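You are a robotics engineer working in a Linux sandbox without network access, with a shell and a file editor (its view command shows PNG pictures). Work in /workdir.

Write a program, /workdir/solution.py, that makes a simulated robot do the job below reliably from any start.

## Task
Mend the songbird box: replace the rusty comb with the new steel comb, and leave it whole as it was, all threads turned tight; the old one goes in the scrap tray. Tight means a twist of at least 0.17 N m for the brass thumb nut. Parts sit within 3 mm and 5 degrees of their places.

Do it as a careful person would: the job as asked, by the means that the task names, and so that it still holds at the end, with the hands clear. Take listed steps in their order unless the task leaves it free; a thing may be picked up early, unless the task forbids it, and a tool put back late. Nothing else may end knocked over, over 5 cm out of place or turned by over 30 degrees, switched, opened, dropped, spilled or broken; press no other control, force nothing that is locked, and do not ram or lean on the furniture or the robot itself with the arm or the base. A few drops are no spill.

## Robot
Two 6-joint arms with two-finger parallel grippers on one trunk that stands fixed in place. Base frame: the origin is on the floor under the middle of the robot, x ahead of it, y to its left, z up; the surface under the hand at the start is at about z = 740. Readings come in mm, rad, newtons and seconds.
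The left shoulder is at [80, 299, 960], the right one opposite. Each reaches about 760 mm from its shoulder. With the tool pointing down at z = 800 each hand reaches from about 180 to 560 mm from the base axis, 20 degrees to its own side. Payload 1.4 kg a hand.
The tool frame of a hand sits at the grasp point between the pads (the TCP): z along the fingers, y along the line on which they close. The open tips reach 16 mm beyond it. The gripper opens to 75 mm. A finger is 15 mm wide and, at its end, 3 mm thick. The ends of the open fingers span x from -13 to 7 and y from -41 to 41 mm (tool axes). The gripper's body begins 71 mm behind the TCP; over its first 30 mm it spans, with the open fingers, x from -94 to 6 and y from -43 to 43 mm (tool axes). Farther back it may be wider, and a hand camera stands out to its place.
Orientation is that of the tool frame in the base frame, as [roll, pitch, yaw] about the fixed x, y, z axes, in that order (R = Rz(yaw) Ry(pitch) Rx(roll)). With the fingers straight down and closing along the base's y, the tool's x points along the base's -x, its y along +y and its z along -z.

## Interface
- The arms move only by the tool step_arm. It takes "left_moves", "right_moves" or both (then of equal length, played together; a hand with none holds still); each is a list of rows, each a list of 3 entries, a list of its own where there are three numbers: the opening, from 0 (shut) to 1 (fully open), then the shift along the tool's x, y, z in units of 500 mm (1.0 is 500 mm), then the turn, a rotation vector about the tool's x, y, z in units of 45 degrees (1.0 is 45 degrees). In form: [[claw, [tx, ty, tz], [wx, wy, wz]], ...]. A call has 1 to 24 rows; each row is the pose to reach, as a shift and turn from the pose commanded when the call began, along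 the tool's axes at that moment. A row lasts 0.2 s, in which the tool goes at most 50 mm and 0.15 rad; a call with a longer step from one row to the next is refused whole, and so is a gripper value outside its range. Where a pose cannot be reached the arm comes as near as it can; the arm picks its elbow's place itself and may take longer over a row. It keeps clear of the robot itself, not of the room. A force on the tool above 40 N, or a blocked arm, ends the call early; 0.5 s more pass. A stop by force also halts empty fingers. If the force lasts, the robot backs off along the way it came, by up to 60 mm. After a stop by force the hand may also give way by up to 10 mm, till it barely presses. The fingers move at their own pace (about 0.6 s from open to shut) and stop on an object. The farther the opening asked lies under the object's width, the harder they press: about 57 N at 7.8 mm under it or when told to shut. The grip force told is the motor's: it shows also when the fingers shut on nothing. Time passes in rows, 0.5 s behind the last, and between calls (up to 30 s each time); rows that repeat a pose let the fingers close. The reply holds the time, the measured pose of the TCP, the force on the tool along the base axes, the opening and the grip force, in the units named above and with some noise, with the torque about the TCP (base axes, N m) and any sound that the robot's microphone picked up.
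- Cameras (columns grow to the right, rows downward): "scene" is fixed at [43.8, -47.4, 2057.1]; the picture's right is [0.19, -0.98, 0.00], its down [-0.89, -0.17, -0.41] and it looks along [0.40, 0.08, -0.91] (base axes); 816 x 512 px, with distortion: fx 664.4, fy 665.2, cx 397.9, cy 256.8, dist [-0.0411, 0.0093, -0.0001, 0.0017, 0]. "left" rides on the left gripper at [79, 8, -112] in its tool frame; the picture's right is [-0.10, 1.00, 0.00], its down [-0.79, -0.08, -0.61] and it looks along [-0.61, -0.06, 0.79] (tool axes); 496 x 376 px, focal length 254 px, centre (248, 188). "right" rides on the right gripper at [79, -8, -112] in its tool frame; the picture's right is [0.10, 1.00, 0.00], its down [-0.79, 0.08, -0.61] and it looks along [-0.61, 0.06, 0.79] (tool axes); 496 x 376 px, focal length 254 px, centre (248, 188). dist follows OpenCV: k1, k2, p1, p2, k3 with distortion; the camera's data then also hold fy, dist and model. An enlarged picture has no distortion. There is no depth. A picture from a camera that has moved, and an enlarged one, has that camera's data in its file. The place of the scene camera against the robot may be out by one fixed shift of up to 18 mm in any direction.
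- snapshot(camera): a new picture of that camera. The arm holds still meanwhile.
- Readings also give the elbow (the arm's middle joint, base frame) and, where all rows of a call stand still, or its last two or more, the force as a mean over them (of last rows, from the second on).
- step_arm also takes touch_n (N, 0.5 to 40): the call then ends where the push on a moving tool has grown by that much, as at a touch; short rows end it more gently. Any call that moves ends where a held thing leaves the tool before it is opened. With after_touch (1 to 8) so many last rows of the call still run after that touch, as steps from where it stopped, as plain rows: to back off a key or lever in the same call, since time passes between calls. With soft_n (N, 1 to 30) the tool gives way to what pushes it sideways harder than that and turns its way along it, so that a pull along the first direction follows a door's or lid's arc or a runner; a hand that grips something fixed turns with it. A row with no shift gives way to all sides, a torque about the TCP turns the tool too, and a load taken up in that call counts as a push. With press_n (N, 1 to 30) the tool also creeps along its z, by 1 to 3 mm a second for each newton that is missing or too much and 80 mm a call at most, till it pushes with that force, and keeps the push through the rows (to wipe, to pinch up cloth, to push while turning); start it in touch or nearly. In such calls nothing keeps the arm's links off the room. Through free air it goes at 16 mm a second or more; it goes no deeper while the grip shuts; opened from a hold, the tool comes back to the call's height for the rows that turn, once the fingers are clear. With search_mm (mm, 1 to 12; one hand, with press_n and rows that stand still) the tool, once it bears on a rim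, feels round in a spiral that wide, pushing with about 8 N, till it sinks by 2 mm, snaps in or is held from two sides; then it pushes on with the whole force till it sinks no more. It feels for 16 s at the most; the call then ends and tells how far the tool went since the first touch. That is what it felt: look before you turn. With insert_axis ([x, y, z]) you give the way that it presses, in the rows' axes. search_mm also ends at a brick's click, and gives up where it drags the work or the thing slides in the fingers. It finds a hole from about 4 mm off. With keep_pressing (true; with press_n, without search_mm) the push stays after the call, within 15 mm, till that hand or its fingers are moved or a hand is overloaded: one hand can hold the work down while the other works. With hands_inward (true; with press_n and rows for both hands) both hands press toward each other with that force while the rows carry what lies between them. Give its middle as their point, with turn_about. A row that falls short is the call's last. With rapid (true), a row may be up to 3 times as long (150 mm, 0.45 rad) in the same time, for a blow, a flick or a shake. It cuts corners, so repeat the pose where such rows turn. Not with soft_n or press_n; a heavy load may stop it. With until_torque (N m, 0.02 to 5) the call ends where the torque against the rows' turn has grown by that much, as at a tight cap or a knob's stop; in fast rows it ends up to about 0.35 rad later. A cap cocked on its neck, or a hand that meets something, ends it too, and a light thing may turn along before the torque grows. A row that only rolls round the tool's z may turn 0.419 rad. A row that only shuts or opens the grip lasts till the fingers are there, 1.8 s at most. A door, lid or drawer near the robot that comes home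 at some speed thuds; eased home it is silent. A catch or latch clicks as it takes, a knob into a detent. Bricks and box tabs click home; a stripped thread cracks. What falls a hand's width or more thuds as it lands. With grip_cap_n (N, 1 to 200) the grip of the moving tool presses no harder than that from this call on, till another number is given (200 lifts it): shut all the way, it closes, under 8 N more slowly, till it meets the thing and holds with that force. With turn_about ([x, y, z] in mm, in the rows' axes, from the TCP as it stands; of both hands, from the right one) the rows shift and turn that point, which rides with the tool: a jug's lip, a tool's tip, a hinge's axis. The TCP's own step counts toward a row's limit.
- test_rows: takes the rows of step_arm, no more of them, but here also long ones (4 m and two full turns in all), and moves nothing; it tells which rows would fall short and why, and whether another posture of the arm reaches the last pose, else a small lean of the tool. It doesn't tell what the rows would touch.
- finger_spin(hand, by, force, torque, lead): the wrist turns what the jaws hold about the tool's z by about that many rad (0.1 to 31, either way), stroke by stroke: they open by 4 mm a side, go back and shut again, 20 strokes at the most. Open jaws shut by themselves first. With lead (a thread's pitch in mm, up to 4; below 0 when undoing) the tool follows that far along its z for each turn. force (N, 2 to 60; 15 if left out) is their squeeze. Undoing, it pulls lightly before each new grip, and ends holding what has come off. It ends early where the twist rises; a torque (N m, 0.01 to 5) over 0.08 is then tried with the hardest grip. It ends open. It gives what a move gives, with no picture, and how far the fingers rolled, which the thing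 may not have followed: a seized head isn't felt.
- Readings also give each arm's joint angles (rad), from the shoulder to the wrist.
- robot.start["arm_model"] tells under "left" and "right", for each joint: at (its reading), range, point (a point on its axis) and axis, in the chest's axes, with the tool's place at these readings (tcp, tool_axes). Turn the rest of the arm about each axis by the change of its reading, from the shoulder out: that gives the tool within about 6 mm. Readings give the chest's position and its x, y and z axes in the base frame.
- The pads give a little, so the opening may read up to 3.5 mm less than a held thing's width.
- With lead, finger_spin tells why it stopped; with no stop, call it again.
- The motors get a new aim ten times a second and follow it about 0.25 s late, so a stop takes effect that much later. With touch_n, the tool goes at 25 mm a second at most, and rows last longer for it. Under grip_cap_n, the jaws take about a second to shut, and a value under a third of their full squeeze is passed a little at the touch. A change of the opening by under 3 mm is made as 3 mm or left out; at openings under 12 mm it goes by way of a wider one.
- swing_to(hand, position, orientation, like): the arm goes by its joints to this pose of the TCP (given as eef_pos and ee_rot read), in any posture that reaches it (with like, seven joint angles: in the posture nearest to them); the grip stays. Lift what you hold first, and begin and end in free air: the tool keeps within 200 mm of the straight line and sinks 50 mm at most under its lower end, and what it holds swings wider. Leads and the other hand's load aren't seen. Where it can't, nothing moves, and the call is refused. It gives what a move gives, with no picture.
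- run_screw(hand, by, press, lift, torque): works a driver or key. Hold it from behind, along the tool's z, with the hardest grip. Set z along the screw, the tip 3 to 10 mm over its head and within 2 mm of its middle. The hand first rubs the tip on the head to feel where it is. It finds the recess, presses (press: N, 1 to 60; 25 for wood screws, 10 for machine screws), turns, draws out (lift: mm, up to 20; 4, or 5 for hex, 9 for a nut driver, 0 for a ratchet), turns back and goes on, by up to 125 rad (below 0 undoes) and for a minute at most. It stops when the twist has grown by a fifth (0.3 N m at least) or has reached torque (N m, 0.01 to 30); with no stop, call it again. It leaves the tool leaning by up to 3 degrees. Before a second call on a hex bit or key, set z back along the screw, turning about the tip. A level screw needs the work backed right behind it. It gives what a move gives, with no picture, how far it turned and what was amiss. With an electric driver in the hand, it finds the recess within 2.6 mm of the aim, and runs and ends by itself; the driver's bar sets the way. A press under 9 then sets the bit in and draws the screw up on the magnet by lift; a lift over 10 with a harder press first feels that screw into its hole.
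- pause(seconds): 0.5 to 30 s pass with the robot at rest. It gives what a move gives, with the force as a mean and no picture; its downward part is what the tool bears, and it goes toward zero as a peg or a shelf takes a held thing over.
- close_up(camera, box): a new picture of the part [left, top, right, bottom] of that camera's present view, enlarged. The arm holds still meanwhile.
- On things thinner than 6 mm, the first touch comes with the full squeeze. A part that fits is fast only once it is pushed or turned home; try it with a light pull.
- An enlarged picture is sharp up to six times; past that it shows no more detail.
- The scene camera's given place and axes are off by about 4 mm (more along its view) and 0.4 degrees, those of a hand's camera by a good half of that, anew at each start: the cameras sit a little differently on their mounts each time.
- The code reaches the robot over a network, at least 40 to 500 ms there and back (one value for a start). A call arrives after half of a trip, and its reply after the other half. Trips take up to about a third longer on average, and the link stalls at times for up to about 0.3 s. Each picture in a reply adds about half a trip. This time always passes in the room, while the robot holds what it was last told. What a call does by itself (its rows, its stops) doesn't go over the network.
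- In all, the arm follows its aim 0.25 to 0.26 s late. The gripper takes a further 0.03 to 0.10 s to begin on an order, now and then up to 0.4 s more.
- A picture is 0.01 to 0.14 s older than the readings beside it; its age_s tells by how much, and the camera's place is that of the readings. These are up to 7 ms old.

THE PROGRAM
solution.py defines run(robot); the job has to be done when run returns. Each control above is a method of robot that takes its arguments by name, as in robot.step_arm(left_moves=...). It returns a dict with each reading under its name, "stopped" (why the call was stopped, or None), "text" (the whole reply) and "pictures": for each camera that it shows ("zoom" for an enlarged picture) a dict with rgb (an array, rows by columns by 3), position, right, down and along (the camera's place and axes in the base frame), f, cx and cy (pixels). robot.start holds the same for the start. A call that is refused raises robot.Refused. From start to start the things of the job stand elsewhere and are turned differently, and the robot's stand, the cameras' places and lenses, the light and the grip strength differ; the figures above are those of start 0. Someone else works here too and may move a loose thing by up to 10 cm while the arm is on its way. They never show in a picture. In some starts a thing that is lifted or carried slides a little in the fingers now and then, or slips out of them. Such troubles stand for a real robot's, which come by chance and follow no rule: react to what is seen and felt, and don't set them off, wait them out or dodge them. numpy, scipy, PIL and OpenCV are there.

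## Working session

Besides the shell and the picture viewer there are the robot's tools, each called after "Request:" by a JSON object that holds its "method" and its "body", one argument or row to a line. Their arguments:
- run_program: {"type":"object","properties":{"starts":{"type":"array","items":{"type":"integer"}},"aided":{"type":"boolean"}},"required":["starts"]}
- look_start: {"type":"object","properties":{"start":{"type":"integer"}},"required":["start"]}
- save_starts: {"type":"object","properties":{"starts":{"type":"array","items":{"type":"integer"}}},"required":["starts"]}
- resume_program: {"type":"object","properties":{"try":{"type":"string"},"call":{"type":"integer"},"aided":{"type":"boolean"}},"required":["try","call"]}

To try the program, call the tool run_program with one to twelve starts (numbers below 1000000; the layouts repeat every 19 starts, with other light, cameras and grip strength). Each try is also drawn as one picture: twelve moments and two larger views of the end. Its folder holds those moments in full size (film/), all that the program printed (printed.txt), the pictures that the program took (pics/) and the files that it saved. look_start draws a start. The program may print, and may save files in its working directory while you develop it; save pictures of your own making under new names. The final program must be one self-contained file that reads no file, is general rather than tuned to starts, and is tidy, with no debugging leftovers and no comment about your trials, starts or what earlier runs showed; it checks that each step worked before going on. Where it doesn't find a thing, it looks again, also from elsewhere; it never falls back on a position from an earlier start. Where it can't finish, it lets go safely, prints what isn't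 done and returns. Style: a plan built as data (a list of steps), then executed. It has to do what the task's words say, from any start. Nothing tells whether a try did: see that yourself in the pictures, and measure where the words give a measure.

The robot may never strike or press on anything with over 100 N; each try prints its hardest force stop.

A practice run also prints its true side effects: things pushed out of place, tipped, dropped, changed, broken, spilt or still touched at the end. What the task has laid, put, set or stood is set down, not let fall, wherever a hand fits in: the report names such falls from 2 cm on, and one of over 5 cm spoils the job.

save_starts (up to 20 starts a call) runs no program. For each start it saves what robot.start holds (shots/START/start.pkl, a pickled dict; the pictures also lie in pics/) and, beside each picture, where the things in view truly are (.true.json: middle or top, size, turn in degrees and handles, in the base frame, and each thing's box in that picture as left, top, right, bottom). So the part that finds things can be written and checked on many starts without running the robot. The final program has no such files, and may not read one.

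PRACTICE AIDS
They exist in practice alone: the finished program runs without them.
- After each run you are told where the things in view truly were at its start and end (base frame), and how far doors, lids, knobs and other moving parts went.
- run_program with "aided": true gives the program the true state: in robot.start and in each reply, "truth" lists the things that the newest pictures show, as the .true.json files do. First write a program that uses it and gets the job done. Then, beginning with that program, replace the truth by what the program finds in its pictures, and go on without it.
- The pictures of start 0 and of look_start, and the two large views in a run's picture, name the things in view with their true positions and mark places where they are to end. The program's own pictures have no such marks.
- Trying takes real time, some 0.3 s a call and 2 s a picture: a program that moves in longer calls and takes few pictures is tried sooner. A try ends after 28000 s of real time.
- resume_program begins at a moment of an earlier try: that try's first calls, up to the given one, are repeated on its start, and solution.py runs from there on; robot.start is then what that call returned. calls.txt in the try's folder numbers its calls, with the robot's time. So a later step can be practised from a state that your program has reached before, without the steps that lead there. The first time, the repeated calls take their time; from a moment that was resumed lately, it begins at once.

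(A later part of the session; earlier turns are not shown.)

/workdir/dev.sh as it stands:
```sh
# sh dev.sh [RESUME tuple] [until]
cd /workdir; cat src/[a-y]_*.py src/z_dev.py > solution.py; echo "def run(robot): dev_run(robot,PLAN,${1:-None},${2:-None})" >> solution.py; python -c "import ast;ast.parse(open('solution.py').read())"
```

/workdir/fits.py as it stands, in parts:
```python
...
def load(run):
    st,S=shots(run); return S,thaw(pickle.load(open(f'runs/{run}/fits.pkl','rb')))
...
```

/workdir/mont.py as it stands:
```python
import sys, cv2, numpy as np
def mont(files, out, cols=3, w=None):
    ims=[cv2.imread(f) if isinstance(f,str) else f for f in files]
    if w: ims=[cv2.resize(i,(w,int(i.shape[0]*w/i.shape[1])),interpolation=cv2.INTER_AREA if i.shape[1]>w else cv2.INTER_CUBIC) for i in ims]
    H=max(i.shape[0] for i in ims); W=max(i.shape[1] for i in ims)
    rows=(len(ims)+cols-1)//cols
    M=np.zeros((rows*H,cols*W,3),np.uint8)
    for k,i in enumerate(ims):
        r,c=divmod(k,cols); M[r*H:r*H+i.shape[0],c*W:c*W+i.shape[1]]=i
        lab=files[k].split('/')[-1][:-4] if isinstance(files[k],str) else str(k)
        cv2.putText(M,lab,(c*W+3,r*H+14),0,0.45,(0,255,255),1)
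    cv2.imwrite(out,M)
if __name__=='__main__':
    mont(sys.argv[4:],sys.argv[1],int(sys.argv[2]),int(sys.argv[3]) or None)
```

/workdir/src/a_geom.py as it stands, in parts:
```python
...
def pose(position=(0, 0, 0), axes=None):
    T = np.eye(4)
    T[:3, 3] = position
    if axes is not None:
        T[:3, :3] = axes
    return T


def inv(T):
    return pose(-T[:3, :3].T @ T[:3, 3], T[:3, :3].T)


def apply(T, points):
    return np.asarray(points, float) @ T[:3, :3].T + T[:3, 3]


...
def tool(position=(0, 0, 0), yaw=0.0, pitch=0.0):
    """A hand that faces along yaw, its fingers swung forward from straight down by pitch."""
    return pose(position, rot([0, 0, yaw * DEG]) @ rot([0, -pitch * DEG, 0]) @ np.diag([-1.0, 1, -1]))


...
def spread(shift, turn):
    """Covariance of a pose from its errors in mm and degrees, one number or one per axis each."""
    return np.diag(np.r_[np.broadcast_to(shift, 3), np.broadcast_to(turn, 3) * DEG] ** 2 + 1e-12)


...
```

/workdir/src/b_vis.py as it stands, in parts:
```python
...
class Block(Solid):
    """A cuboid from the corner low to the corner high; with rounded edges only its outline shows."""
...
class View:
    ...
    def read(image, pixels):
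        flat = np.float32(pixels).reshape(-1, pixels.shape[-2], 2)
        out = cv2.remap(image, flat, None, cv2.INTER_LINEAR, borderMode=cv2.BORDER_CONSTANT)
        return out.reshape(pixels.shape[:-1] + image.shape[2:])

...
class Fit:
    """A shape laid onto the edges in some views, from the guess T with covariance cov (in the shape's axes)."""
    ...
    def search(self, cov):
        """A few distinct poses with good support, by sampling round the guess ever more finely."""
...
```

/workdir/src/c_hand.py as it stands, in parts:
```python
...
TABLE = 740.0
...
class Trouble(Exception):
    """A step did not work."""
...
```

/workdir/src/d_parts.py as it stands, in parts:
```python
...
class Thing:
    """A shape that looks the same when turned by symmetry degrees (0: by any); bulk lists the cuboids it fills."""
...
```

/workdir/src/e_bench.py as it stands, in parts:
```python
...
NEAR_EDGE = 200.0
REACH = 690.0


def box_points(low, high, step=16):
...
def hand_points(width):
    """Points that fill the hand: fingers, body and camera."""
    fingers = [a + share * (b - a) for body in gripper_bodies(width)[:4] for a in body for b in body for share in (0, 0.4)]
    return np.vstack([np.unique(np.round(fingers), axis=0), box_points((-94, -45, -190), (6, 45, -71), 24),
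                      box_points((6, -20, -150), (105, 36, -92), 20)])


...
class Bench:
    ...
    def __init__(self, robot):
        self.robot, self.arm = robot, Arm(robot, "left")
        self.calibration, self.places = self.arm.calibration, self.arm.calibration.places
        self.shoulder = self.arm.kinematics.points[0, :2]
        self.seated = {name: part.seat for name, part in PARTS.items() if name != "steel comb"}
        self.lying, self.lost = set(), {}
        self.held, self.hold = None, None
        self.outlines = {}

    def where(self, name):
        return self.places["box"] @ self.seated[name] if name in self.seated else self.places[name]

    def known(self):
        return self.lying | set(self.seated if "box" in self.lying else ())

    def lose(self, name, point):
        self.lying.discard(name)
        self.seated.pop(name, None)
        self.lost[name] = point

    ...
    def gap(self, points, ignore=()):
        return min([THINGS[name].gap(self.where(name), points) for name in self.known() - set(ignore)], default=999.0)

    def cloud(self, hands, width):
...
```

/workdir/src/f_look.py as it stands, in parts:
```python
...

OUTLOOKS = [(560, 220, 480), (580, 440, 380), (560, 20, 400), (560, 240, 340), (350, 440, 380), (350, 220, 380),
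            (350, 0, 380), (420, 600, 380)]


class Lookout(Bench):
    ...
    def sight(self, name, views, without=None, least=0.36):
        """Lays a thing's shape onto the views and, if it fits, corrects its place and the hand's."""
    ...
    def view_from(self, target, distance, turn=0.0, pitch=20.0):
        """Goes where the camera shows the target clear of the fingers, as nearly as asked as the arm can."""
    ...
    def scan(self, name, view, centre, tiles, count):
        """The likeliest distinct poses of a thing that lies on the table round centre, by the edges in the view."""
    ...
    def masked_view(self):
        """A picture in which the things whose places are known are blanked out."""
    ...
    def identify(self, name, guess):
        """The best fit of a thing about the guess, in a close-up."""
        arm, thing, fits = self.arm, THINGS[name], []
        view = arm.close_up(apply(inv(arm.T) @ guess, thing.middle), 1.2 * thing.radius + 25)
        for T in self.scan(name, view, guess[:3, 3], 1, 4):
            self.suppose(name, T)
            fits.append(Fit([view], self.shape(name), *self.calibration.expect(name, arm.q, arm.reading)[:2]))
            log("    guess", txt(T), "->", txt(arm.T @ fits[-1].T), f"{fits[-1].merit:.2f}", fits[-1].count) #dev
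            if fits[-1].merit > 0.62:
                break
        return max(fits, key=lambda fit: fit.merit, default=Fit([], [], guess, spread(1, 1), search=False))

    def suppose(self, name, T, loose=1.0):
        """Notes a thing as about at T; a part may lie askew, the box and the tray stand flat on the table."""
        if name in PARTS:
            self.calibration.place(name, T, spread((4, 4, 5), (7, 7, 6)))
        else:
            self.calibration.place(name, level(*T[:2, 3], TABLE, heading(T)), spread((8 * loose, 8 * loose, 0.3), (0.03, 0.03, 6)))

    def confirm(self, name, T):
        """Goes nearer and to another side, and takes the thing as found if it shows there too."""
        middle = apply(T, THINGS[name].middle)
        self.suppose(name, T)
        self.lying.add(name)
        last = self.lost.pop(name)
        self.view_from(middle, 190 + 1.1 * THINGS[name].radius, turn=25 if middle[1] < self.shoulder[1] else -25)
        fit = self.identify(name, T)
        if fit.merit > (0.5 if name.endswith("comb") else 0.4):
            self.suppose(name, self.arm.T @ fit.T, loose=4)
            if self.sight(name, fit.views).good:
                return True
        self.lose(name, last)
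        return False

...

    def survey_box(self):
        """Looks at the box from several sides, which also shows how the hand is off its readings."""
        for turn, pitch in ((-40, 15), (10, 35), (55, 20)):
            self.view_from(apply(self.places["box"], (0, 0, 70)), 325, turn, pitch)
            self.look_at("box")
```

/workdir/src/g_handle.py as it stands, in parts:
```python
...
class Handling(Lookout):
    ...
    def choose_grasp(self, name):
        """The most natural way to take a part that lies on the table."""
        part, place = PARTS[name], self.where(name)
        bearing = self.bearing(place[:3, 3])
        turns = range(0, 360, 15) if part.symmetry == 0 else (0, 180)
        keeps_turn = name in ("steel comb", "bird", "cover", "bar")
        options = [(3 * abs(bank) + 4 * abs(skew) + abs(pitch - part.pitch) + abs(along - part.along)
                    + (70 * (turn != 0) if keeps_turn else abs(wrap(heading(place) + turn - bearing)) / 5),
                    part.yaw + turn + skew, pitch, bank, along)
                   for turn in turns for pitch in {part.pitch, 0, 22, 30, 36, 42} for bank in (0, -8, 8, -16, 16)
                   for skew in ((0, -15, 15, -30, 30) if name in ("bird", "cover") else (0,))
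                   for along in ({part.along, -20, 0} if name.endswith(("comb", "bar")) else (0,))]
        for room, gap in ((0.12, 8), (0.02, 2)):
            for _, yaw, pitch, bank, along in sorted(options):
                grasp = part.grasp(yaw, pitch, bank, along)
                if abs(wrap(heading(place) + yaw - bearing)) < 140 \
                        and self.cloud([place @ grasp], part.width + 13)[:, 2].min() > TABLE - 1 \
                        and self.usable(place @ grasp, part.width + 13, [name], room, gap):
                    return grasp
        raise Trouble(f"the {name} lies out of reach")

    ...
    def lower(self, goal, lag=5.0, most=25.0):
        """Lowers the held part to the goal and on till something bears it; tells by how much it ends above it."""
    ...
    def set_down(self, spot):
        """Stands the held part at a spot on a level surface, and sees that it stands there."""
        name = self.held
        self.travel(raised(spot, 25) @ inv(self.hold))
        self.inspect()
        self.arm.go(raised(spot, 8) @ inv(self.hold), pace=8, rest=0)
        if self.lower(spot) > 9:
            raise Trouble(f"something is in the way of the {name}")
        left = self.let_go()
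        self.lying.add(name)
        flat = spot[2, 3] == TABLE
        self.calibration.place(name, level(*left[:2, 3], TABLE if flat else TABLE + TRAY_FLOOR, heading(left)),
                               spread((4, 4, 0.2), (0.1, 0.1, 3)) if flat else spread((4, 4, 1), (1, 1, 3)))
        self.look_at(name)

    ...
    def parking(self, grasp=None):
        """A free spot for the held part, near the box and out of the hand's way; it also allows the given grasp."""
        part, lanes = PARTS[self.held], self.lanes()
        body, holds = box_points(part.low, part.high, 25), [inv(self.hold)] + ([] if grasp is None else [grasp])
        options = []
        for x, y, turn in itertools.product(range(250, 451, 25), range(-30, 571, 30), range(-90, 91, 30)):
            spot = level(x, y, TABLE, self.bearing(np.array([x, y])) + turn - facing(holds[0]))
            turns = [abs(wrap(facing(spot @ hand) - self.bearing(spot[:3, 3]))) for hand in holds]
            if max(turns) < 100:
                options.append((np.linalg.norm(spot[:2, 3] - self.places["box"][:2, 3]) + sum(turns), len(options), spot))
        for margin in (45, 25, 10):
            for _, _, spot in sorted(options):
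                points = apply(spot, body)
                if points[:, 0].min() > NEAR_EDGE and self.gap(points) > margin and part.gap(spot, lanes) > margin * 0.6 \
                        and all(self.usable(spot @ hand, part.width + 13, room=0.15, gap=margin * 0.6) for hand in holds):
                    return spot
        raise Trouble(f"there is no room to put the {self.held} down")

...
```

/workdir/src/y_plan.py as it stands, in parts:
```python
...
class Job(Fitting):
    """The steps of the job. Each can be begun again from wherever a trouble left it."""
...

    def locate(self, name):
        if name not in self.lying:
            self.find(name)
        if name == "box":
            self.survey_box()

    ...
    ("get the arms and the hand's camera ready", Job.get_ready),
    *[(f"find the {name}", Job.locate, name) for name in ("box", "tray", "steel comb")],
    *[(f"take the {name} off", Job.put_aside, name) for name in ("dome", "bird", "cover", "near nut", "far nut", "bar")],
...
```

```bash
cd /workdir && cat > t7.py <<'E'
from dv import *
out=pickle.load(open('runs/020_start0/rows.pkl','rb'))
import collections
tab=collections.defaultdict(list)
for y,yaw,pitch,z,xs,t in out:
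    m=re.search(r"\(row (\d+): ([^;]*); short by ([\d.]+)",t)
    if not m: s='   ok  '
    else:
        x=xs[int(m[1])-1]; P=apply(tool((x,y,z),yaw,pitch),hand_points(30))
        s=f"{'B' if 'body' in m[2] else 'r'}{x}/{P[:,0].min():3.0f}"
    tab[(y,z)].append(s)
print('yaw/pitch   ',*[f'{a:4d}/{p:2d}' for a in (-90,-45,0,45,90) for p in (0,15,36)])
for k,v in tab.items(): print(f'{k[0]:4d} {k[1]:4d}   ',*v)
print({re.search(r"\(row \d+: ([^;]*);",t)[1] for *_,t in out if '(row' in t}); print([t for *_,t in out if '(row' not in t][:1])
E
python t7.py
```

```text
yaw/pitch     -90/ 0  -90/15  -90/36  -45/ 0  -45/15  -45/36    0/ 0    0/15    0/36   45/ 0   45/15   45/36   90/ 0   90/15   90/36
 -30  752    B216/171 B216/171 B216/171 B216/128 B252/139 B264/127 B240/135 B288/148 B312/139 B228/128 B264/139 B276/128 r360/315 r360/315 r360/315
 -30  800    B216/171 B216/171 B216/171 B204/116 B216/103 B264/127    ok   B180/ 40 B312/139 B204/104 B216/ 91 B276/128 r360/315 r360/315 r360/315
 -30  880       ok      ok      ok      ok      ok      ok      ok      ok      ok      ok      ok   r240/ 92 r360/315 r360/315 r360/315
 150  752    B216/171 B216/171 B216/171 B216/128 B252/139 B264/127 B240/135 B288/148 B312/139 B216/116 B264/139 B276/128 r240/195 r336/291 r360/315
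 150  800    B216/171 B216/171 B216/171 B204/116 B216/103 B264/127    ok   B180/ 40 B312/139 B204/104 B216/ 91 B276/128 r240/195 r336/291 r360/315
 150  880       ok      ok      ok      ok   B180/ 67 B204/ 67    ok      ok      ok      ok      ok      ok   r240/195 r336/291 r360/315
 300  752    B216/171 B216/171 B216/171 B216/128 B252/139 B264/127 B240/135 B288/148 B312/139 B228/128 B264/139 B276/128 B216/171 B216/171 B216/171
 300  800    B216/171 B216/171 B216/171 B204/116 B216/103 B264/127 B216/111 B228/ 88 B312/139 B204/104 B216/ 91 B276/128 B216/171 B216/171 B216/171
 300  880    B180/135 B180/135 r192/147    ok      ok   B180/ 43 B216/111 B252/112 B264/ 91    ok      ok   B180/ 32 B180/135 B180/135 r192/147
 450  752    r240/195 r336/291 r360/315 B204/116 B216/103 B228/ 91    ok   B180/ 40 B204/ 31 B228/128 B264/139 B276/128    ok   B216/171 B216/171
 450  800    r240/195 r336/291 r360/315 B204/116 B216/103 B228/ 91    ok   B180/ 40 B204/ 31    ok   B180/ 55 B276/128    ok   B216/171 B216/171
 450  880    r240/195 r336/291 r360/315    ok      ok      ok      ok      ok      ok      ok      ok   B204/ 56    ok      ok      ok  
 600  752    r360/315 r360/315 r360/315    ok      ok   r228/ 91    ok      ok      ok      ok      ok      ok      ok      ok      ok  
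 600  800    r360/315 r360/315 r360/315    ok      ok   r228/ 91    ok      ok      ok      ok      ok      ok      ok      ok      ok  
 600  880    r360/315 r360/315 r360/315    ok      ok   r228/ 91    ok      ok      ok      ok      ok      ok      ok      ok      ok  
{'joint 6 at its end (1 is at the shoulder)', "the arm would meet the robot's body", 'joint 4, 6 at its end (1 is at the shoulder)'}
['every row is in reach']
```

```bash
cd /workdir && for d in runs/018_* runs/019_*; do echo $d $(stat -c %y $d/solution.py | cut -c12-19) $(stat -c %y $d/film.png | cut -c12-19) $(ls -l --time-style=+%T $d/pics | sed -n 2p | awk '{print $6}') $(grep -c . $d/calls.txt); done; grep '== step' runs/019_start101/dbg.txt | head -12; du -sh runs; df -h /workdir | tail -1
```

```text
runs/018_start21 17:27:42 00:00:00 00:00:00 18
runs/018_start22 17:28:09 00:00:00 00:00:00 21
runs/018_start27 17:27:41 00:00:00 00:00:00 21
runs/018_start28 17:28:37 00:00:00 00:00:00 21
runs/018_start29 17:28:40 00:00:00 00:00:00 21
runs/018_start30 17:28:10 00:00:00 00:00:00 21
runs/018_start32 17:27:40 00:00:00 00:00:00 21
runs/018_start33 17:28:38 00:00:00 00:00:00 18
runs/018_start34 17:27:41 00:00:00 00:00:00 21
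runs/018_start35 17:28:10 00:00:00 00:00:00 21
runs/018_start36 17:28:09 00:00:00 00:00:00 20
runs/018_start37 17:28:38 00:00:00 00:00:00 21
runs/019_start100 17:59:06 00:00:00 00:00:00 269
runs/019_start101 17:59:06 00:00:00 00:00:00 293
== step 0 at call 0 real 0s cpu 0s: get the arms and the hand's camera ready
== step 1 at call 6 real 10s cpu 1s: find the box
== step 2 at call 17 real 41s cpu 4s: find the tray
== step 3 at call 27 real 61s cpu 8s: find the steel comb
== step 4 at call 47 real 118s cpu 24s: take the dome off
== step 5 at call 70 real 172s cpu 25s: take the bird off
== step 6 at call 97 real 248s cpu 27s: take the cover off
== step 7 at call 122 real 322s cpu 30s: take the near nut off
== step 8 at call 184 real 584s cpu 39s: take the far nut off
== step 9 at call 248 real 834s cpu 46s: take the bar off
== step 9r267 at call 267 real 876s cpu 49s: recover
== step 9r272 at call 272 real 889s cpu 49s: recover
1007M	runs
/dev/vda        252G  2.6G   79G   4% /
```

```bash
cd /workdir && python - <<'E'
p='src/f_look.py'; s=open(p).read()
a=s.index('    def confirm(self, name, T):'); b=s.index('    def survey_box(self):')
s=s[:a]+'''    def second_look(self, name, T):
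        """Goes nearer to what may be a lost thing, and to another side; gives the best fit there."""
        middle, last = apply(T, THINGS[name].middle), self.lost.pop(name)
        self.suppose(name, T)
        self.lying.add(name)
        try:
            self.view_from(middle, 190 + 1.1 * THINGS[name].radius, turn=25 if middle[1] < self.shoulder[1] else -25)
        finally:
            self.lose(name, last)
        return self.identify(name, T)

    def accept(self, name, fit):
        self.suppose(name, self.arm.T @ fit.T, loose=4)
        if self.sight(name, fit.views).good:
            self.lying.add(name)
            del self.lost[name]
        return name in self.lying

    def find(self, name, side=0):
        """Searches the table for a thing, first where it was last seen or else on the given side."""
        last, doubts = self.lost.setdefault(name, None), []
        if last is None:
            outlooks = sorted(OUTLOOKS, key=lambda outlook: -side * outlook[1] * (outlook[0] > 500))
        else:
            outlooks = [(*last[:2], 400)] + sorted(OUTLOOKS, key=lambda outlook: np.linalg.norm(last[:2] - outlook[:2]))
        if not self.held:
            self.arm.opening = 0
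        for x, y, distance in outlooks:
            target, fits = np.array([x, y, TABLE]), []
            if self.view_from(target, distance, pitch=np.interp(x, (300, 560), (5, 25))):
                for guess in self.scan(name, self.masked_view(), target, 5, 6):
                    fits.append(self.identify(name, guess))
                    if fits[-1].merit > 0.55:
                        break
            best = max(fits, key=lambda fit: fit.merit, default=None)
            if best and best.merit > 0.36:
                fit = self.second_look(name, self.arm.T @ best.T)
                if fit.merit > SURE and self.accept(name, fit):
                    return
                doubts.append((fit.merit, len(doubts), self.arm.T @ fit.T))
        if not doubts or max(doubts)[0] < LIKELY or not self.accept(name, self.second_look(name, max(doubts)[2])):
            raise Trouble(f"the {name} is nowhere to be seen")

'''+s[b:]
s=s.replace('''OUTLOOKS = [(560, 220, 480), (580, 440, 380), (560, 20, 400), (560, 240, 340), (350, 440, 380), (350, 220, 380),
            (350, 0, 380), (420, 600, 380)]
''','''OUTLOOKS = [(560, 220, 480), (580, 440, 380), (560, -10, 400), (560, 240, 340), (380, 440, 380), (380, 220, 380),
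            (380, 0, 380), (420, 600, 380)]
SURE, LIKELY = 0.52, 0.45  # merits of a fit
''')
s=s.replace('''            outlooks = sorted(OUTLOOKS, key=lambda outlook: -side * outlook[1] * (outlook[0] > 500))
''','''            outlooks = sorted(OUTLOOKS, key=lambda outlook: (outlook[0] < 500, -side * outlook[1]))
''')
s=s.replace('''        return max(fits, key=lambda fit: fit.merit, default=Fit([], [], guess, spread(1, 1), search=False))
''','''        taken = [apply(self.where(other), PARTS[other].middle) for other in self.known() & set(PARTS)]
        fits = [fit for fit in fits if name not in PARTS
                or all(np.linalg.norm(apply(arm.T @ fit.T, thing.middle) - point) > 14 for point in taken)]
        return max(fits, key=lambda fit: fit.merit, default=Fit([], [], inv(arm.T) @ guess, spread(1, 1), search=False))
''')
open(p,'w').write(s)

p='src/y_plan.py'; s=open(p).read()
s=s.replace('''    def locate(self, name):
        if name not in self.lying:
            self.find(name)''','''    def locate(self, name, side):
        if name not in self.lying:
            self.find(name, side)''')
s=s.replace('''    *[(f"find the {name}", Job.locate, name) for name in ("box", "tray", "steel comb")],''',
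'''    *[(f"find the {name}", Job.locate, name, side) for name, side in (("box", 0), ("steel comb", 1), ("tray", -1))],''')
open(p,'w').write(s)

p='src/e_bench.py'; s=open(p).read()
s=s.replace('''REACH = 690.0
''','''REACH = 690.0
STAND = Thing([Block((-200, -420, TABLE - 50), (160, 420, TABLE + 125))], 360)
''')
s=s.replace('''        return min([THINGS[name].gap(self.where(name), points) for name in self.known() - set(ignore)], default=999.0)
''','''        """The least distance from the points to the things and to the robot's own stand."""
        return min([STAND.gap(pose(), points)]
                   + [THINGS[name].gap(self.where(name), points) for name in self.known() - set(ignore)])
''')
s=s.replace('''        self.outlines = {}
''','''        self.shunned, self.outlines = [], {}
''')
open(p,'w').write(s)

p='src/g_handle.py'; s=open(p).read()
s=s.replace('''        if self.lower(spot) > 9:
''','''        if self.lower(spot) > 9:
            self.shunned.append(spot[:3, 3])
''')
s=s.replace('''            if max(turns) < 100:
''','''            if max(turns) < 100 and all(np.linalg.norm(spot[:3, 3] - point) > 40 + part.radius for point in self.shunned):
''')
s=s.replace('''range(250, 451, 25), range(-30, 571, 30)''','''range(270, 471, 25), range(-60, 571, 30)''')
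open(p,'w').write(s)
E
time python t6.py "range(19)"
```

```text
0 (530,190 dome(345,150,-28) bird(395,270,-5) cove(370,420,21) near(470,30,-3) far (395,-30,-45) bar(295,30,-49) tray(598,-6,744,-31|0) comb yaw -0 pitch 30 bank 0 x -7 False (470,570,740,3|0) 1s
1 (530,140 dome(345,90,-36) bird(395,210,-15) cove(370,360,11) near(470,-30,-99) far (395,-60,-17) bar(295,-60,-57) tray(613,-34,744,-17|0) comb yaw 180 pitch 30 bank 0 x 7 False (470,480,740,114|0) 1s
2 (530,140 dome(345,90,-36) bird(395,210,-15) cove(345,360,12) near(470,-30,-99) far (395,-60,-17) bar(295,-60,-57) tray(606,-58,744,-19|0) comb yaw -0 pitch 22 bank 0 x -5 True 1s
3 (530,140 dome(345,90,-36) bird(395,210,-15) cove(445,360,9) near(420,-60,-15) far (295,-30,-55) bar(320,270,53) tray(608,-60,744,-19|0) comb yaw -0 pitch -0 bank -8 x 0 False (470,540,740,30|0) 1s
4 (480,190 dome(345,360,12) bird(345,60,-40) cove(320,-60,-114) near(345,180,-23) far (270,150,-66) bar(470,510,27) tray(569,-10,744,-17|0) comb yaw 180 pitch 15 bank 0 x 3 False (345,540,740,-50|0) 2s
5 (480,190 dome(470,390,12) bird(320,180,-55) cove(320,450,-0) near(345,270,-6) far (345,90,-36) bar(395,0,-42) tray(555,-1,744,-17|0) comb yaw -0 pitch 30 bank 0 x -7 False (320,-30,740,-52|0) 1s
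6 (530,140 dome(345,90,-36) bird(395,210,-15) cove(395,360,10) near(445,-60,-13) far (370,-60,-19) bar(270,240,-76) tray(626,-24,744,-16|0) comb yaw 180 pitch 15 bank 0 x 3 False (470,540,740,120|0) 2s
7 (530,140 dome(345,90,-36) bird(395,210,-15) cove(345,390,-12) near(445,-60,-13) far (370,-60,-19) bar(470,540,0) tray(590,-55,744,-20|0) comb yaw -0 pitch 22 bank 0 x -5 True 1s
8 (530,140 dome(345,90,-36) bird(395,210,-15) cove(420,360,9) near(470,-30,-99) far (395,-60,-17) bar(295,-60,-57) tray(609,-54,744,-19|0) comb yaw -0 pitch 30 bank 0 x -7 False (295,240,740,-74|0) 1s
9 (480,240 dome(395,420,20) bird(345,120,-32) cove(370,-60,-49) near(345,240,-12) far (295,300,-60) bar(270,60,-79) tray(569,68,744,-11|0) comb yaw 180 pitch 42 bank 0 x 10 False (470,540,740,120|0) 3s
10 (530,140 dome(345,90,-36) bird(395,210,-15) cove(345,480,32) near(470,300,-0) far (395,300,-0) bar(445,-60,-13) tray(605,-64,744,-20|0) comb yaw 180 pitch 15 bank 0 x 3 False (270,240,740,74|0) 1s
11 (530,190 dome(345,150,-28) bird(395,270,-5) cove(345,420,23) near(470,30,-3) far (395,-30,-45) bar(295,30,-49) tray(599,-14,744,-31|0) comb yaw 180 pitch 30 bank 0 x 7 False (470,450,740,110|0) 1s
12 (480,240 dome(395,420,20) bird(345,120,-32) cove(345,-60,-52) near(345,240,-12) far (295,300,-60) bar(270,60,-79) tray(563,31,744,-29|0) comb yaw 180 pitch 30 bank 0 x 7 False (470,540,740,120|0) 2s
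13 (530,140 dome(345,90,-36) bird(395,210,-15) cove(395,360,10) near(420,-60,-15) far (295,-30,-55) bar(270,240,-76) tray(609,-62,744,-19|0) comb yaw -0 pitch 15 bank 0 x -3 True 1s
14 (530,190 dome(345,150,-28) bird(395,270,-5) cove(445,420,17) near(470,30,-3) far (395,-30,-45) bar(295,30,-49) tray(610,12,744,-14|0) comb yaw -0 pitch 30 bank 0 x -7 False (295,300,740,-60|0) 1s
15 (530,190 dome(345,150,-28) bird(395,270,-5) cove(370,420,21) near(470,-30,-39) far (420,30,23) bar(370,-30,-47) tray(624,26,744,-12|0) comb yaw 180 pitch 15 bank 0 x 3 False (470,540,740,120|0) 2s
16 (480,190 dome(295,120,-67) bird(370,360,11) cove(345,510,36) near(345,240,-12) far (420,-60,-45) bar(370,30,19) tray(550,-7,744,-18|0) comb yaw -0 pitch 15 bank 0 x -3 True 1s
17 (530,190 dome(345,150,-28) bird(395,270,-5) cove(420,420,18) near(470,-30,-39) far (420,30,23) bar(370,-30,-47) tray(614,-15,744,-31|0) comb yaw 180 pitch 42 bank 0 x 10 False (420,90,740,-120|0) 1s
18 (530,190 dome(345,150,-28) bird(395,270,-5) cove(420,420,18) near(470,-30,-39) far (420,30,23) bar(370,-30,-47) tray(618,-12,744,-15|0) comb yaw 180 pitch 15 bank -8 x 3 False (295,360,740,104|0) 2s
real	0m28.273s
user	0m27.857s
sys	0m0.136s
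```

```bash
cd /workdir && sed -i 's/keeps_turn = name in ("steel comb", "bird", "cover", "bar")/keeps_turn = name in ("steel comb", "bird", "cover", "bar", "dome")/' src/g_handle.py && sh dev.sh
```

```text
(no output)
```

Request:
{"method": "run_program", "body": {
  "starts": [102,103,104,105]
}}

```text
start 102: the program ran to its end; ended at 633 s after 346 calls; force stops 0; side effects: none; picture: runs/021_start102/film.png
truly, at the start (base frame, mm): songbird box middle [530.0, 140.0, 800.0], turned -90.0 degrees; steel comb middle [611.0, 379.0, 752.0], turned -68.0 degrees; walnut cover middle [530.0, 140.0, 808.0], turned -90.0 degrees; clear dome middle [530.0, 140.0, 882.0], turned -90.0 degrees; yellow bird middle [530.0, 144.0, 871.0], turned -90.0 degrees; scrap tray top [586.0, -66.0, 744.0], turned -97.0 degrees; scrap tray middle [586.0, -66.0, 751.0], turned -97.0 degrees
truly, at the end (base frame, mm): songbird box middle [530.0, 140.0, 800.0], turned -90.0 degrees; steel comb middle [531.0, 184.0, 787.0], turned -90.0 degrees; clamp bar middle [437.0, 333.0, 744.0], turned -85.0 degrees; walnut cover middle [425.0, 474.0, 782.0], turned -63.0 degrees; clear dome middle [354.0, 89.0, 788.0], turned -127.0 degrees; brass thumb nut middle [454.0, -61.0, 747.0], turned -84.0 degrees; brass thumb nut middle [378.0, -62.0, 747.0], turned 98.0 degrees; yellow bird middle [400.0, 237.0, 760.0], turned -10.0 degrees; rusty comb middle [587.0, -70.0, 750.0], turned -111.0 degrees; scrap tray top [586.0, -66.0, 744.0], turned -97.0 degrees; spares board middle [664.0, 389.0, 746.0], turned -114.0 degrees
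put the bar on: the bar is not where it was
put the bar on: the bar is not where it was
put the bar on: the bar lies out of reach
put the bar on: the bar lies out of reach
put the bar on: the bar lies out of reach
NOT DONE put the bar on

start 103: the program ran to its end; ended at 1135 s after 620 calls; force stops 0; side effects: none; picture: runs/021_start103/film.png
truly, at the start (base frame, mm): songbird box middle [530.0, 140.0, 800.0], turned -90.0 degrees; steel comb middle [635.0, 339.0, 750.0], turned -130.0 degrees; walnut cover middle [530.0, 140.0, 808.0], turned -90.0 degrees; clear dome middle [530.0, 140.0, 882.0], turned -90.0 degrees; yellow bird middle [530.0, 144.0, 871.0], turned -90.0 degrees; scrap tray top [605.0, -65.0, 744.0], turned -96.0 degrees; scrap tray middle [605.0, -65.0, 751.0], turned -96.0 degrees
truly, at the end (base frame, mm): songbird box middle [530.0, 140.0, 800.0], turned -90.0 degrees; walnut cover middle [529.0, 141.0, 808.0], turned -90.0 degrees; clear dome middle [529.0, 141.0, 882.0], turned -90.0 degrees; yellow bird middle [530.0, 144.0, 871.0], turned -88.0 degrees; rusty comb middle [605.0, -67.0, 750.0], turned -109.0 degrees; scrap tray top [605.0, -65.0, 744.0], turned -96.0 degrees; spares board middle [601.0, 400.0, 746.0], turned -77.0 degrees
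done

start 104: the program ran to its end; ended at 971 s after 608 calls; force stops 0; side effects: none; picture: runs/021_start104/film.png
truly, at the start (base frame, mm): songbird box middle [480.0, 240.0, 800.0], turned -90.0 degrees; steel comb middle [636.0, 504.0, 752.0], turned 59.0 degrees; walnut cover middle [480.0, 240.0, 808.0], turned -90.0 degrees; clear dome middle [480.0, 240.0, 882.0], turned -90.0 degrees; yellow bird middle [480.0, 244.0, 871.0], turned -90.0 degrees; scrap tray top [567.0, 57.0, 744.0], turned -102.0 degrees; scrap tray middle [567.0, 57.0, 751.0], turned -102.0 degrees
truly, at the end (base frame, mm): songbird box middle [479.0, 241.0, 800.0], turned -90.0 degrees; walnut cover middle [478.0, 241.0, 808.0], turned -91.0 degrees; clear dome middle [479.0, 241.0, 882.0], turned -90.0 degrees; yellow bird middle [479.0, 245.0, 871.0], turned -89.0 degrees; rusty comb middle [567.0, 55.0, 750.0], turned -101.0 degrees; scrap tray top [567.0, 57.0, 744.0], turned -102.0 degrees; spares board middle [587.0, 465.0, 746.0], turned -114.0 degrees
done

start 105: the program ran to its end; ended at 1030 s after 621 calls; force stops 0; side effects: none; picture: runs/021_start105/film.png
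truly, at the start (base frame, mm): songbird box middle [530.0, 140.0, 800.0], turned -90.0 degrees; steel comb middle [597.0, 347.0, 756.0], turned 83.0 degrees; walnut cover middle [530.0, 140.0, 808.0], turned -90.0 degrees; clear dome middle [530.0, 140.0, 882.0], turned -90.0 degrees; yellow bird middle [530.0, 144.0, 871.0], turned -90.0 degrees; scrap tray top [601.0, -75.0, 744.0], turned -95.0 degrees; scrap tray middle [601.0, -75.0, 751.0], turned -95.0 degrees
truly, at the end (base frame, mm): songbird box middle [531.0, 140.0, 800.0], turned -90.0 degrees; walnut cover middle [531.0, 141.0, 808.0], turned -90.0 degrees; clear dome middle [532.0, 141.0, 882.0], turned -90.0 degrees; yellow bird middle [531.0, 144.0, 871.0], turned -89.0 degrees; rusty comb middle [599.0, -80.0, 750.0], turned -110.0 degrees; scrap tray top [601.0, -75.0, 744.0], turned -95.0 degrees; spares board middle [617.0, 362.0, 746.0], turned -95.0 degrees
done
```

```bash
cd /workdir; for s in 102 103 104 105; do echo == $s; grep -E 'TROUBLE|== step (19|[0-9]+r)' runs/021_start$s/dbg.txt | cut -c1-200; done; ls runs/021_start103; cat runs/021_start103/printed.txt | tail -5
```

```text
== 102
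!! TROUBLE put the bar on the bar is not where it was
== step 12r317 at call 317 real 877s cpu 39s: recover
!! TROUBLE put the bar on the bar is not where it was
== step 12r328 at call 328 real 899s cpu 41s: recover
!! TROUBLE put the bar on the bar lies out of reach
== step 12r336 at call 336 real 915s cpu 42s: recover
!! TROUBLE put the bar on the bar lies out of reach
== step 12r339 at call 339 real 920s cpu 42s: recover
!! TROUBLE put the bar on the bar lies out of reach
== 103
== step 19 at call 620 real 2038s cpu 62s: end
== 104
== step 19 at call 608 real 1770s cpu 63s: end
== 105
== step 19 at call 621 real 1928s cpu 63s: end
calls.txt
ck_0.pkl
ck_1.pkl
ck_10.pkl
ck_11.pkl
ck_12.pkl
ck_13.pkl
ck_14.pkl
ck_15.pkl
ck_16.pkl
ck_17.pkl
ck_18.pkl
ck_19.pkl
ck_2.pkl
ck_3.pkl
ck_4.pkl
ck_5.pkl
ck_6.pkl
ck_7.pkl
ck_8.pkl
ck_9.pkl
dbg.txt
film
film.png
fits.pkl
log.pkl
pics
printed.txt
solution.py
done
```

View /workdir/runs/021_start103/film.png

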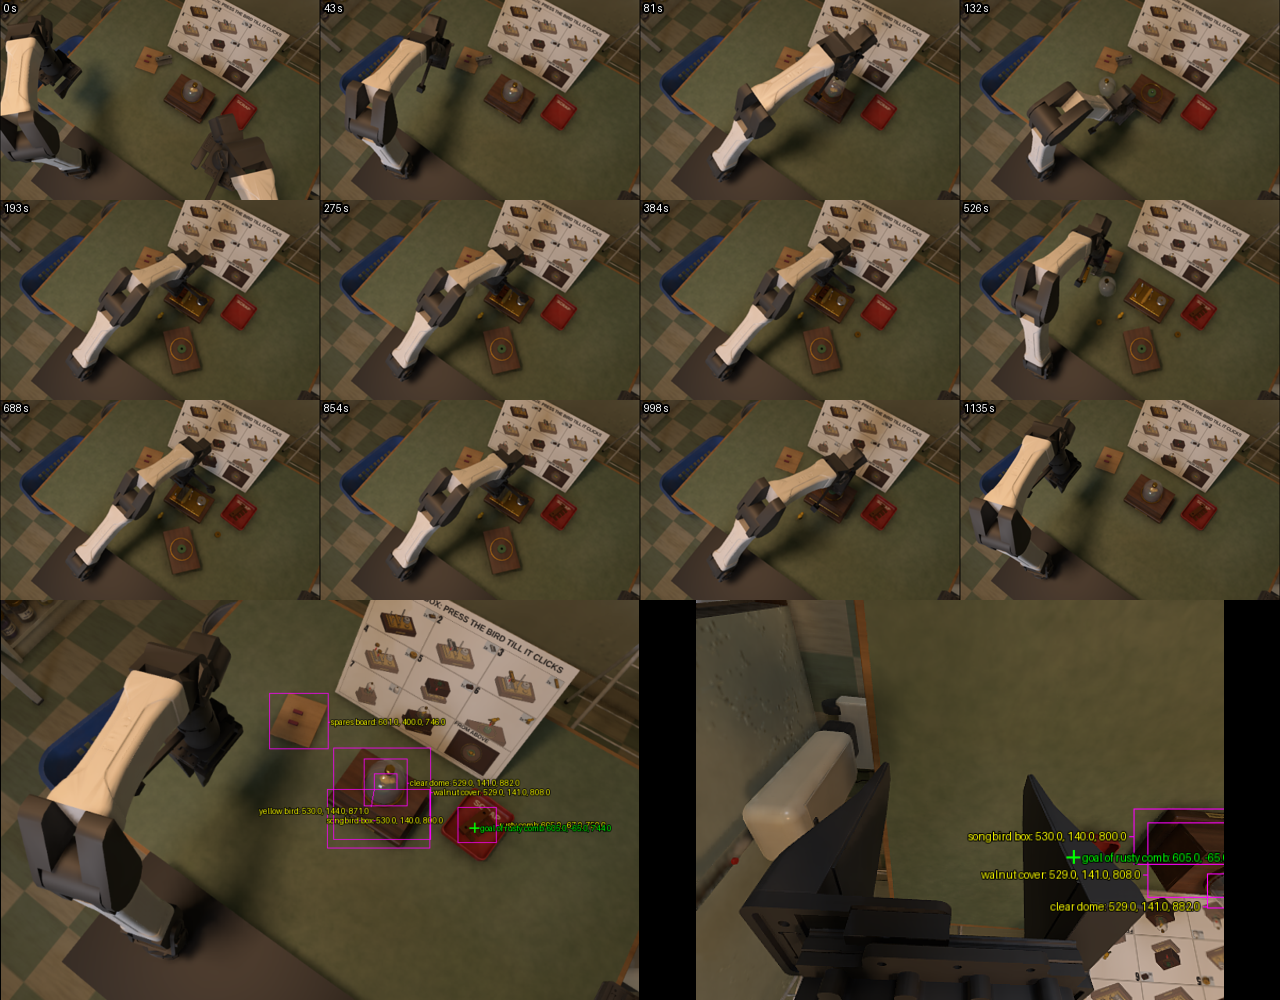

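```bash
cd /workdir; awk '/== step 9 /,/== step 10 /' runs/021_start102/dbg.txt | cut -c1-190 | tail -16;  awk '/== step 11 /,0' runs/021_start102/dbg.txt | cut -c1-190 | grep -v tray_spot
```

```text
#245 4r  t=469 p=[529.0, 193.7, 826.1] F=[0.2, -0.3, -2.4] Tz=0.03 w=15.2 
#246 3r  t=471 p=[528.1, 194.4, 840.9] F=[6.1, -1.4, -1.5] Tz=0.06 w=15.2 
  inspect bar fit53 pic[97] share=0.71 n=132 d=[ 0.12 -0.25  0.21  0.01 -0.02  0.06]
  tray_spot -> (586,-58,744,-20|0) hand -20 0.0s
  tray_spot -> (586,-58,744,-20|0) hand -20 0.0s
  parking -> (345,330,740,6|0) hand 6 0.1s
#248 21r  t=476 p=[351.4, 329.0, 785.0] F=[0.8, 0.2, 1.2] Tz=-0.03 w=15.2 
  inspect bar fit54 pic[98] share=0.71 n=127 d=[-0.29  0.05  0.44 -0.01 -0.19 -0.02]
#250 3r  t=478 p=[351.0, 328.4, 767.3] F=[-1.4, 0.1, 1.0] Tz=-0.04 w=15.2 
#251 6r  t=480 p=[351.9, 328.8, 757.6] F=[-2.1, -0.5, 7.9] Tz=0.01 w=15.2 
  lower [] -> -0.15106715412707672
#252 3r  t=482 p=[352.0, 328.5, 758.2] F=[-0.1, -0.4, 1.8] Tz=-0.02 w=15.2 
#253 3r  t=484 p=[352.0, 328.7, 758.2] F=[-0.2, -0.0, 0.5] Tz=0.0 w=26.2 
#254 4r  t=485 p=[351.3, 328.1, 776.4] F=[0.1, 0.2, -0.7] Tz=-0.02 w=26.2 
  sight bar fit55 pic[99] share=0.77 n=202 d=[-0.75  0.28  1.27 -0.01 -0.21  0.05]
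== step 10 at call 255 real 734s cpu 34s: put the rusty comb in the scrap tray
== step 11 at call 282 real 794s cpu 36s: put the steel comb on
#283 18r  t=529 p=[608.3, 390.2, 818.1] F=[-0.2, -0.6, 0.5] Tz=0.02 w=31.2 
  sight steel comb fit64 pic[111] share=0.77 n=450 d=[ 0.38 -0.17 -0.85 -0.08 -0.12 -0.03]
#285 4r  t=531 p=[609.0, 390.5, 786.0] F=[8.5, 1.8, -0.4] Tz=0.01 w=31.2 
  sight steel comb fit65 pic[112] share=0.70 n=472 d=[ 0.84 -0.14  0.91 -0.11 -0.02  0.01]
#287 3r  t=533 p=[608.4, 389.9, 774.4] F=[-3.3, -1.2, 1.2] Tz=0.01 w=31.2 
  sight steel comb fit66 pic[113] share=0.63 n=470 d=[-0.79  0.55 -1.03  0.02  0.05  0.06]
#289 2r  t=535 p=[607.5, 389.2, 771.0] F=[0.5, 0.1, 0.9] Tz=-0.01 w=31.2 
#290 2r  t=536 p=[606.6, 388.7, 770.3] F=[-4.2, -0.2, 0.6] Tz=0.03 w=31.2 
#291 3r  t=538 p=[607.9, 388.9, 770.3] F=[1.1, 0.3, 0.5] Tz=0.02 w=17.1 
#292 6r  t=540 p=[602.9, 388.1, 773.3] F=[5.3, 0.8, -2.2] Tz=-0.01 w=17.1 
#293 4r  t=541 p=[601.2, 388.0, 778.7] F=[3.3, 0.4, -3.2] Tz=0.03 w=17.1 
#294 2r  t=542 p=[601.2, 387.9, 782.8] F=[-0.9, 0.3, -2.4] Tz=0.0 w=17.1 
  inspect steel comb fit67 pic[114] share=0.62 n=351 d=[-0.57 -0.01 -0.17 -0.24  0.13 -0.23]
#296 18r  t=548 p=[526.5, 193.5, 850.6] F=[0.5, 0.5, 0.1] Tz=0.0 w=17.1 
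  inspect steel comb fit68 pic[115, 116] share=0.65 n=507 d=[-0.05  0.04  0.05 -0.09  0.28 -0.09]
  sight box fit69 pic[115, 116] share=0.63 n=1236 d=[ 0.92 -0.56  0.92  0.02 -0.31  0.01]
#299 3r  t=551 p=[526.1, 192.7, 840.6] F=[0.8, -0.1, -1.2] Tz=-0.03 w=17.1 
  inspect steel comb fit70 pic[117, 118] share=0.68 n=501 d=[-0.17 -0.02  0.   -0.06  0.17  0.03]
  sight box fit71 pic[117, 118] share=0.64 n=1180 d=[-0.81 -0.32 -0.36  0.02  0.03 -0.04]
#302 2r  t=553 p=[527.7, 191.9, 838.8] F=[0.1, -0.1, -0.9] Tz=-0.02 w=17.1 
#303 2r  t=555 p=[528.5, 191.7, 838.8] F=[1.7, -0.8, -1.2] Tz=0.01 w=17.1 
#304 2r  t=556 p=[528.8, 191.7, 837.9] F=[0.6, -0.1, -1.8] Tz=0.02 w=17.1 
#305 2r  t=557 p=[528.9, 191.5, 838.9] F=[2.2, -0.2, -1.7] Tz=0.03 w=17.1 
#306 10r  t=560 p=[528.6, 191.4, 829.9] F=[0.4, -0.3, 0.1] Tz=-0.03 w=17.1 
    height 24.5
#307 7r  t=562 p=[528.6, 191.5, 819.6] F=[0.2, -0.1, 0.6] Tz=0.01 w=17.1 
    height 14.1
#308 7r  t=564 p=[528.8, 191.8, 808.9] F=[0.4, 0.2, -0.3] Tz=0.0 w=17.1 
    height 3.4
#309 7r  t=566 p=[530.5, 191.6, 804.8] F=[1.4, -0.3, 3.4] Tz=0.04 w=17.1 
    height -0.7
#310 3r  t=568 p=[530.6, 191.8, 804.8] F=[1.0, -0.3, 4.0] Tz=0.0 w=17.1 
  lower [] -> -0.7440868624280483
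#311 3r  t=569 p=[530.3, 192.1, 804.9] F=[-2.2, 0.0, -0.3] Tz=0.04 w=17.1 
#312 3r  t=571 p=[530.4, 192.3, 805.0] F=[-0.5, 0.0, 0.1] Tz=0.05 w=28.1 
#313 4r  t=572 p=[529.6, 192.9, 821.4] F=[0.3, -0.4, -1.0] Tz=0.01 w=28.1 
  sight box fit72 pic[119, 120] share=0.60 n=1413 d=[0.25 1.36 0.17 0.01 0.02 0.12]
    gauge steel comb share 0.73 n 617 [ 0.13 -0.4   0.63  0.21  0.46 -0.22]
== step 12 at call 315 real 871s cpu 39s: put the bar on
#316 17r  t=578 p=[352.4, 330.4, 805.2] F=[0.4, -1.0, 0.3] Tz=0.02 w=28.1 
  sight bar fit73 pic[121] share=0.15 n=230 d=[ 2.44 -0.88  1.5  -0.03 -0.19 -0.1 ]
!! TROUBLE put the bar on the bar is not where it was
== step 12r317 at call 317 real 877s cpu 39s: recover
#318 2r  t=580 p=[351.6, 330.3, 805.4] F=[1.2, -0.4, -1.0] Tz=0.03 w=28.1 
#319 3r  t=582 p=[351.6, 330.3, 805.7] F=[-0.8, -0.4, -0.3] Tz=0.07 w=39.1 
#320 9r  t=584 p=[351.8, 330.8, 864.2] F=[-1.2, -1.0, -1.1] Tz=0.0 w=39.1 
#321 10r  t=587 p=[246.0, 335.6, 985.6] F=[-0.2, -0.9, -1.4] Tz=0.02 w=0.0 
    guess (337,340,740,-7|0) -> (341,339,744,-8|2) 0.11 156
    guess (326,343,740,0|0) -> (337,339,749,-8|5) 0.09 158
    guess (392,333,740,7|0) -> (401,336,756,4|17) 0.34 87
    guess (403,291,740,69|0) -> (402,287,737,73|2) 0.11 142
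    guess (403,235,740,-14|0) -> (402,237,738,-21|32) 0.23 152
    guess (417,336,740,7|0) -> (421,337,745,5|5) 0.59 76
    guess (392,298,740,42|0) -> (389,295,735,43|5) 0.10 156
    guess (410,287,740,62|0) -> (411,284,742,65|3) 0.08 154
#325 13r  t=593 p=[394.5, 354.8, 851.2] F=[-0.6, 0.1, 1.2] Tz=0.01 w=0.0 
    guess (429,334,740,7|0) -> (429,338,743,3|5) 0.60 152
    guess (426,324,740,-14|0) -> (429,335,737,0|12) 0.38 148
    guess (433,324,740,28|0) -> (431,335,737,6|1) 0.39 148
    guess (419,348,740,35|0) -> (426,338,744,5|1) 0.57 154
  sight bar fit74 pic[125] share=0.56 n=152 d=[-2.5  -1.17 -2.32 -1.12  7.67 -3.41]
#327 20r  t=599 p=[441.3, 335.5, 798.4] F=[-0.7, 0.3, 0.3] Tz=0.01 w=28.1 
  sight bar fit75 pic[126] share=0.19 n=228 d=[ 2.58 -1.33 -0.4   0.08 -0.72  0.23]
!! TROUBLE put the bar on the bar is not where it was
== step 12r328 at call 328 real 899s cpu 41s: recover
#329 2r  t=600 p=[441.6, 335.9, 798.4] F=[-0.8, 0.4, 0.4] Tz=0.02 w=28.1 
#330 3r  t=602 p=[441.6, 336.1, 798.3] F=[-0.1, 0.0, 0.0] Tz=0.02 w=39.1 
#331 9r  t=605 p=[441.0, 335.8, 853.3] F=[0.5, 0.8, -1.5] Tz=0.02 w=39.1 
#332 21r  t=610 p=[307.7, 338.3, 976.0] F=[2.2, -0.1, 1.3] Tz=0.01 w=0.0 
    guess (426,339,740,7|0) -> (426,337,739,6|2) 0.74 156
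#335 10r  t=614 p=[395.8, 346.3, 844.5] F=[-0.1, 0.2, 1.4] Tz=-0.01 w=0.0 
    guess (430,335,740,7|0) -> (432,333,736,6|12) 0.68 152
  sight bar fit76 pic[129] share=0.83 n=152 d=[ 3.08 -0.3  -0.06 -2.54  2.56 -0.02]
!! TROUBLE put the bar on the bar lies out of reach
== step 12r336 at call 336 real 915s cpu 42s: recover
#337 2r  t=616 p=[395.5, 346.2, 844.4] F=[0.3, -0.6, 0.1] Tz=0.03 w=0.0 
#338 3r  t=618 p=[395.5, 346.4, 844.4] F=[-0.3, 0.1, 0.0] Tz=0.03 w=28.1 
#339 9r  t=620 p=[395.7, 347.3, 901.7] F=[0.7, 0.0, -3.3] Tz=0.05 w=28.1 
!! TROUBLE put the bar on the bar lies out of reach
== step 12r339 at call 339 real 920s cpu 42s: recover
#340 2r  t=622 p=[395.8, 347.3, 901.2] F=[0.9, 0.2, 0.8] Tz=0.0 w=28.1 
#341 3r  t=623 p=[395.8, 346.8, 901.2] F=[0.3, -0.1, -0.2] Tz=0.03 w=39.1 
#342 9r  t=626 p=[395.1, 347.0, 959.4] F=[0.1, 0.2, -1.4] Tz=-0.04 w=39.1 
!! TROUBLE put the bar on the bar lies out of reach
#343 2r  t=627 p=[395.3, 347.1, 959.5] F=[0.1, 0.5, 0.1] Tz=0.02 w=39.1 
#344 3r  t=629 p=[395.0, 347.5, 959.5] F=[0.2, -0.2, -0.6] Tz=-0.02 w=50.2 
#345 9r  t=631 p=[394.8, 347.6, 1019.1] F=[-1.1, -0.9, -0.2] Tz=0.0 w=50.2 
#346 6r  t=633 p=[312.6, 401.1, 999.6] F=[-0.3, -0.5, 0.1] Tz=0.01 w=50.2 
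```

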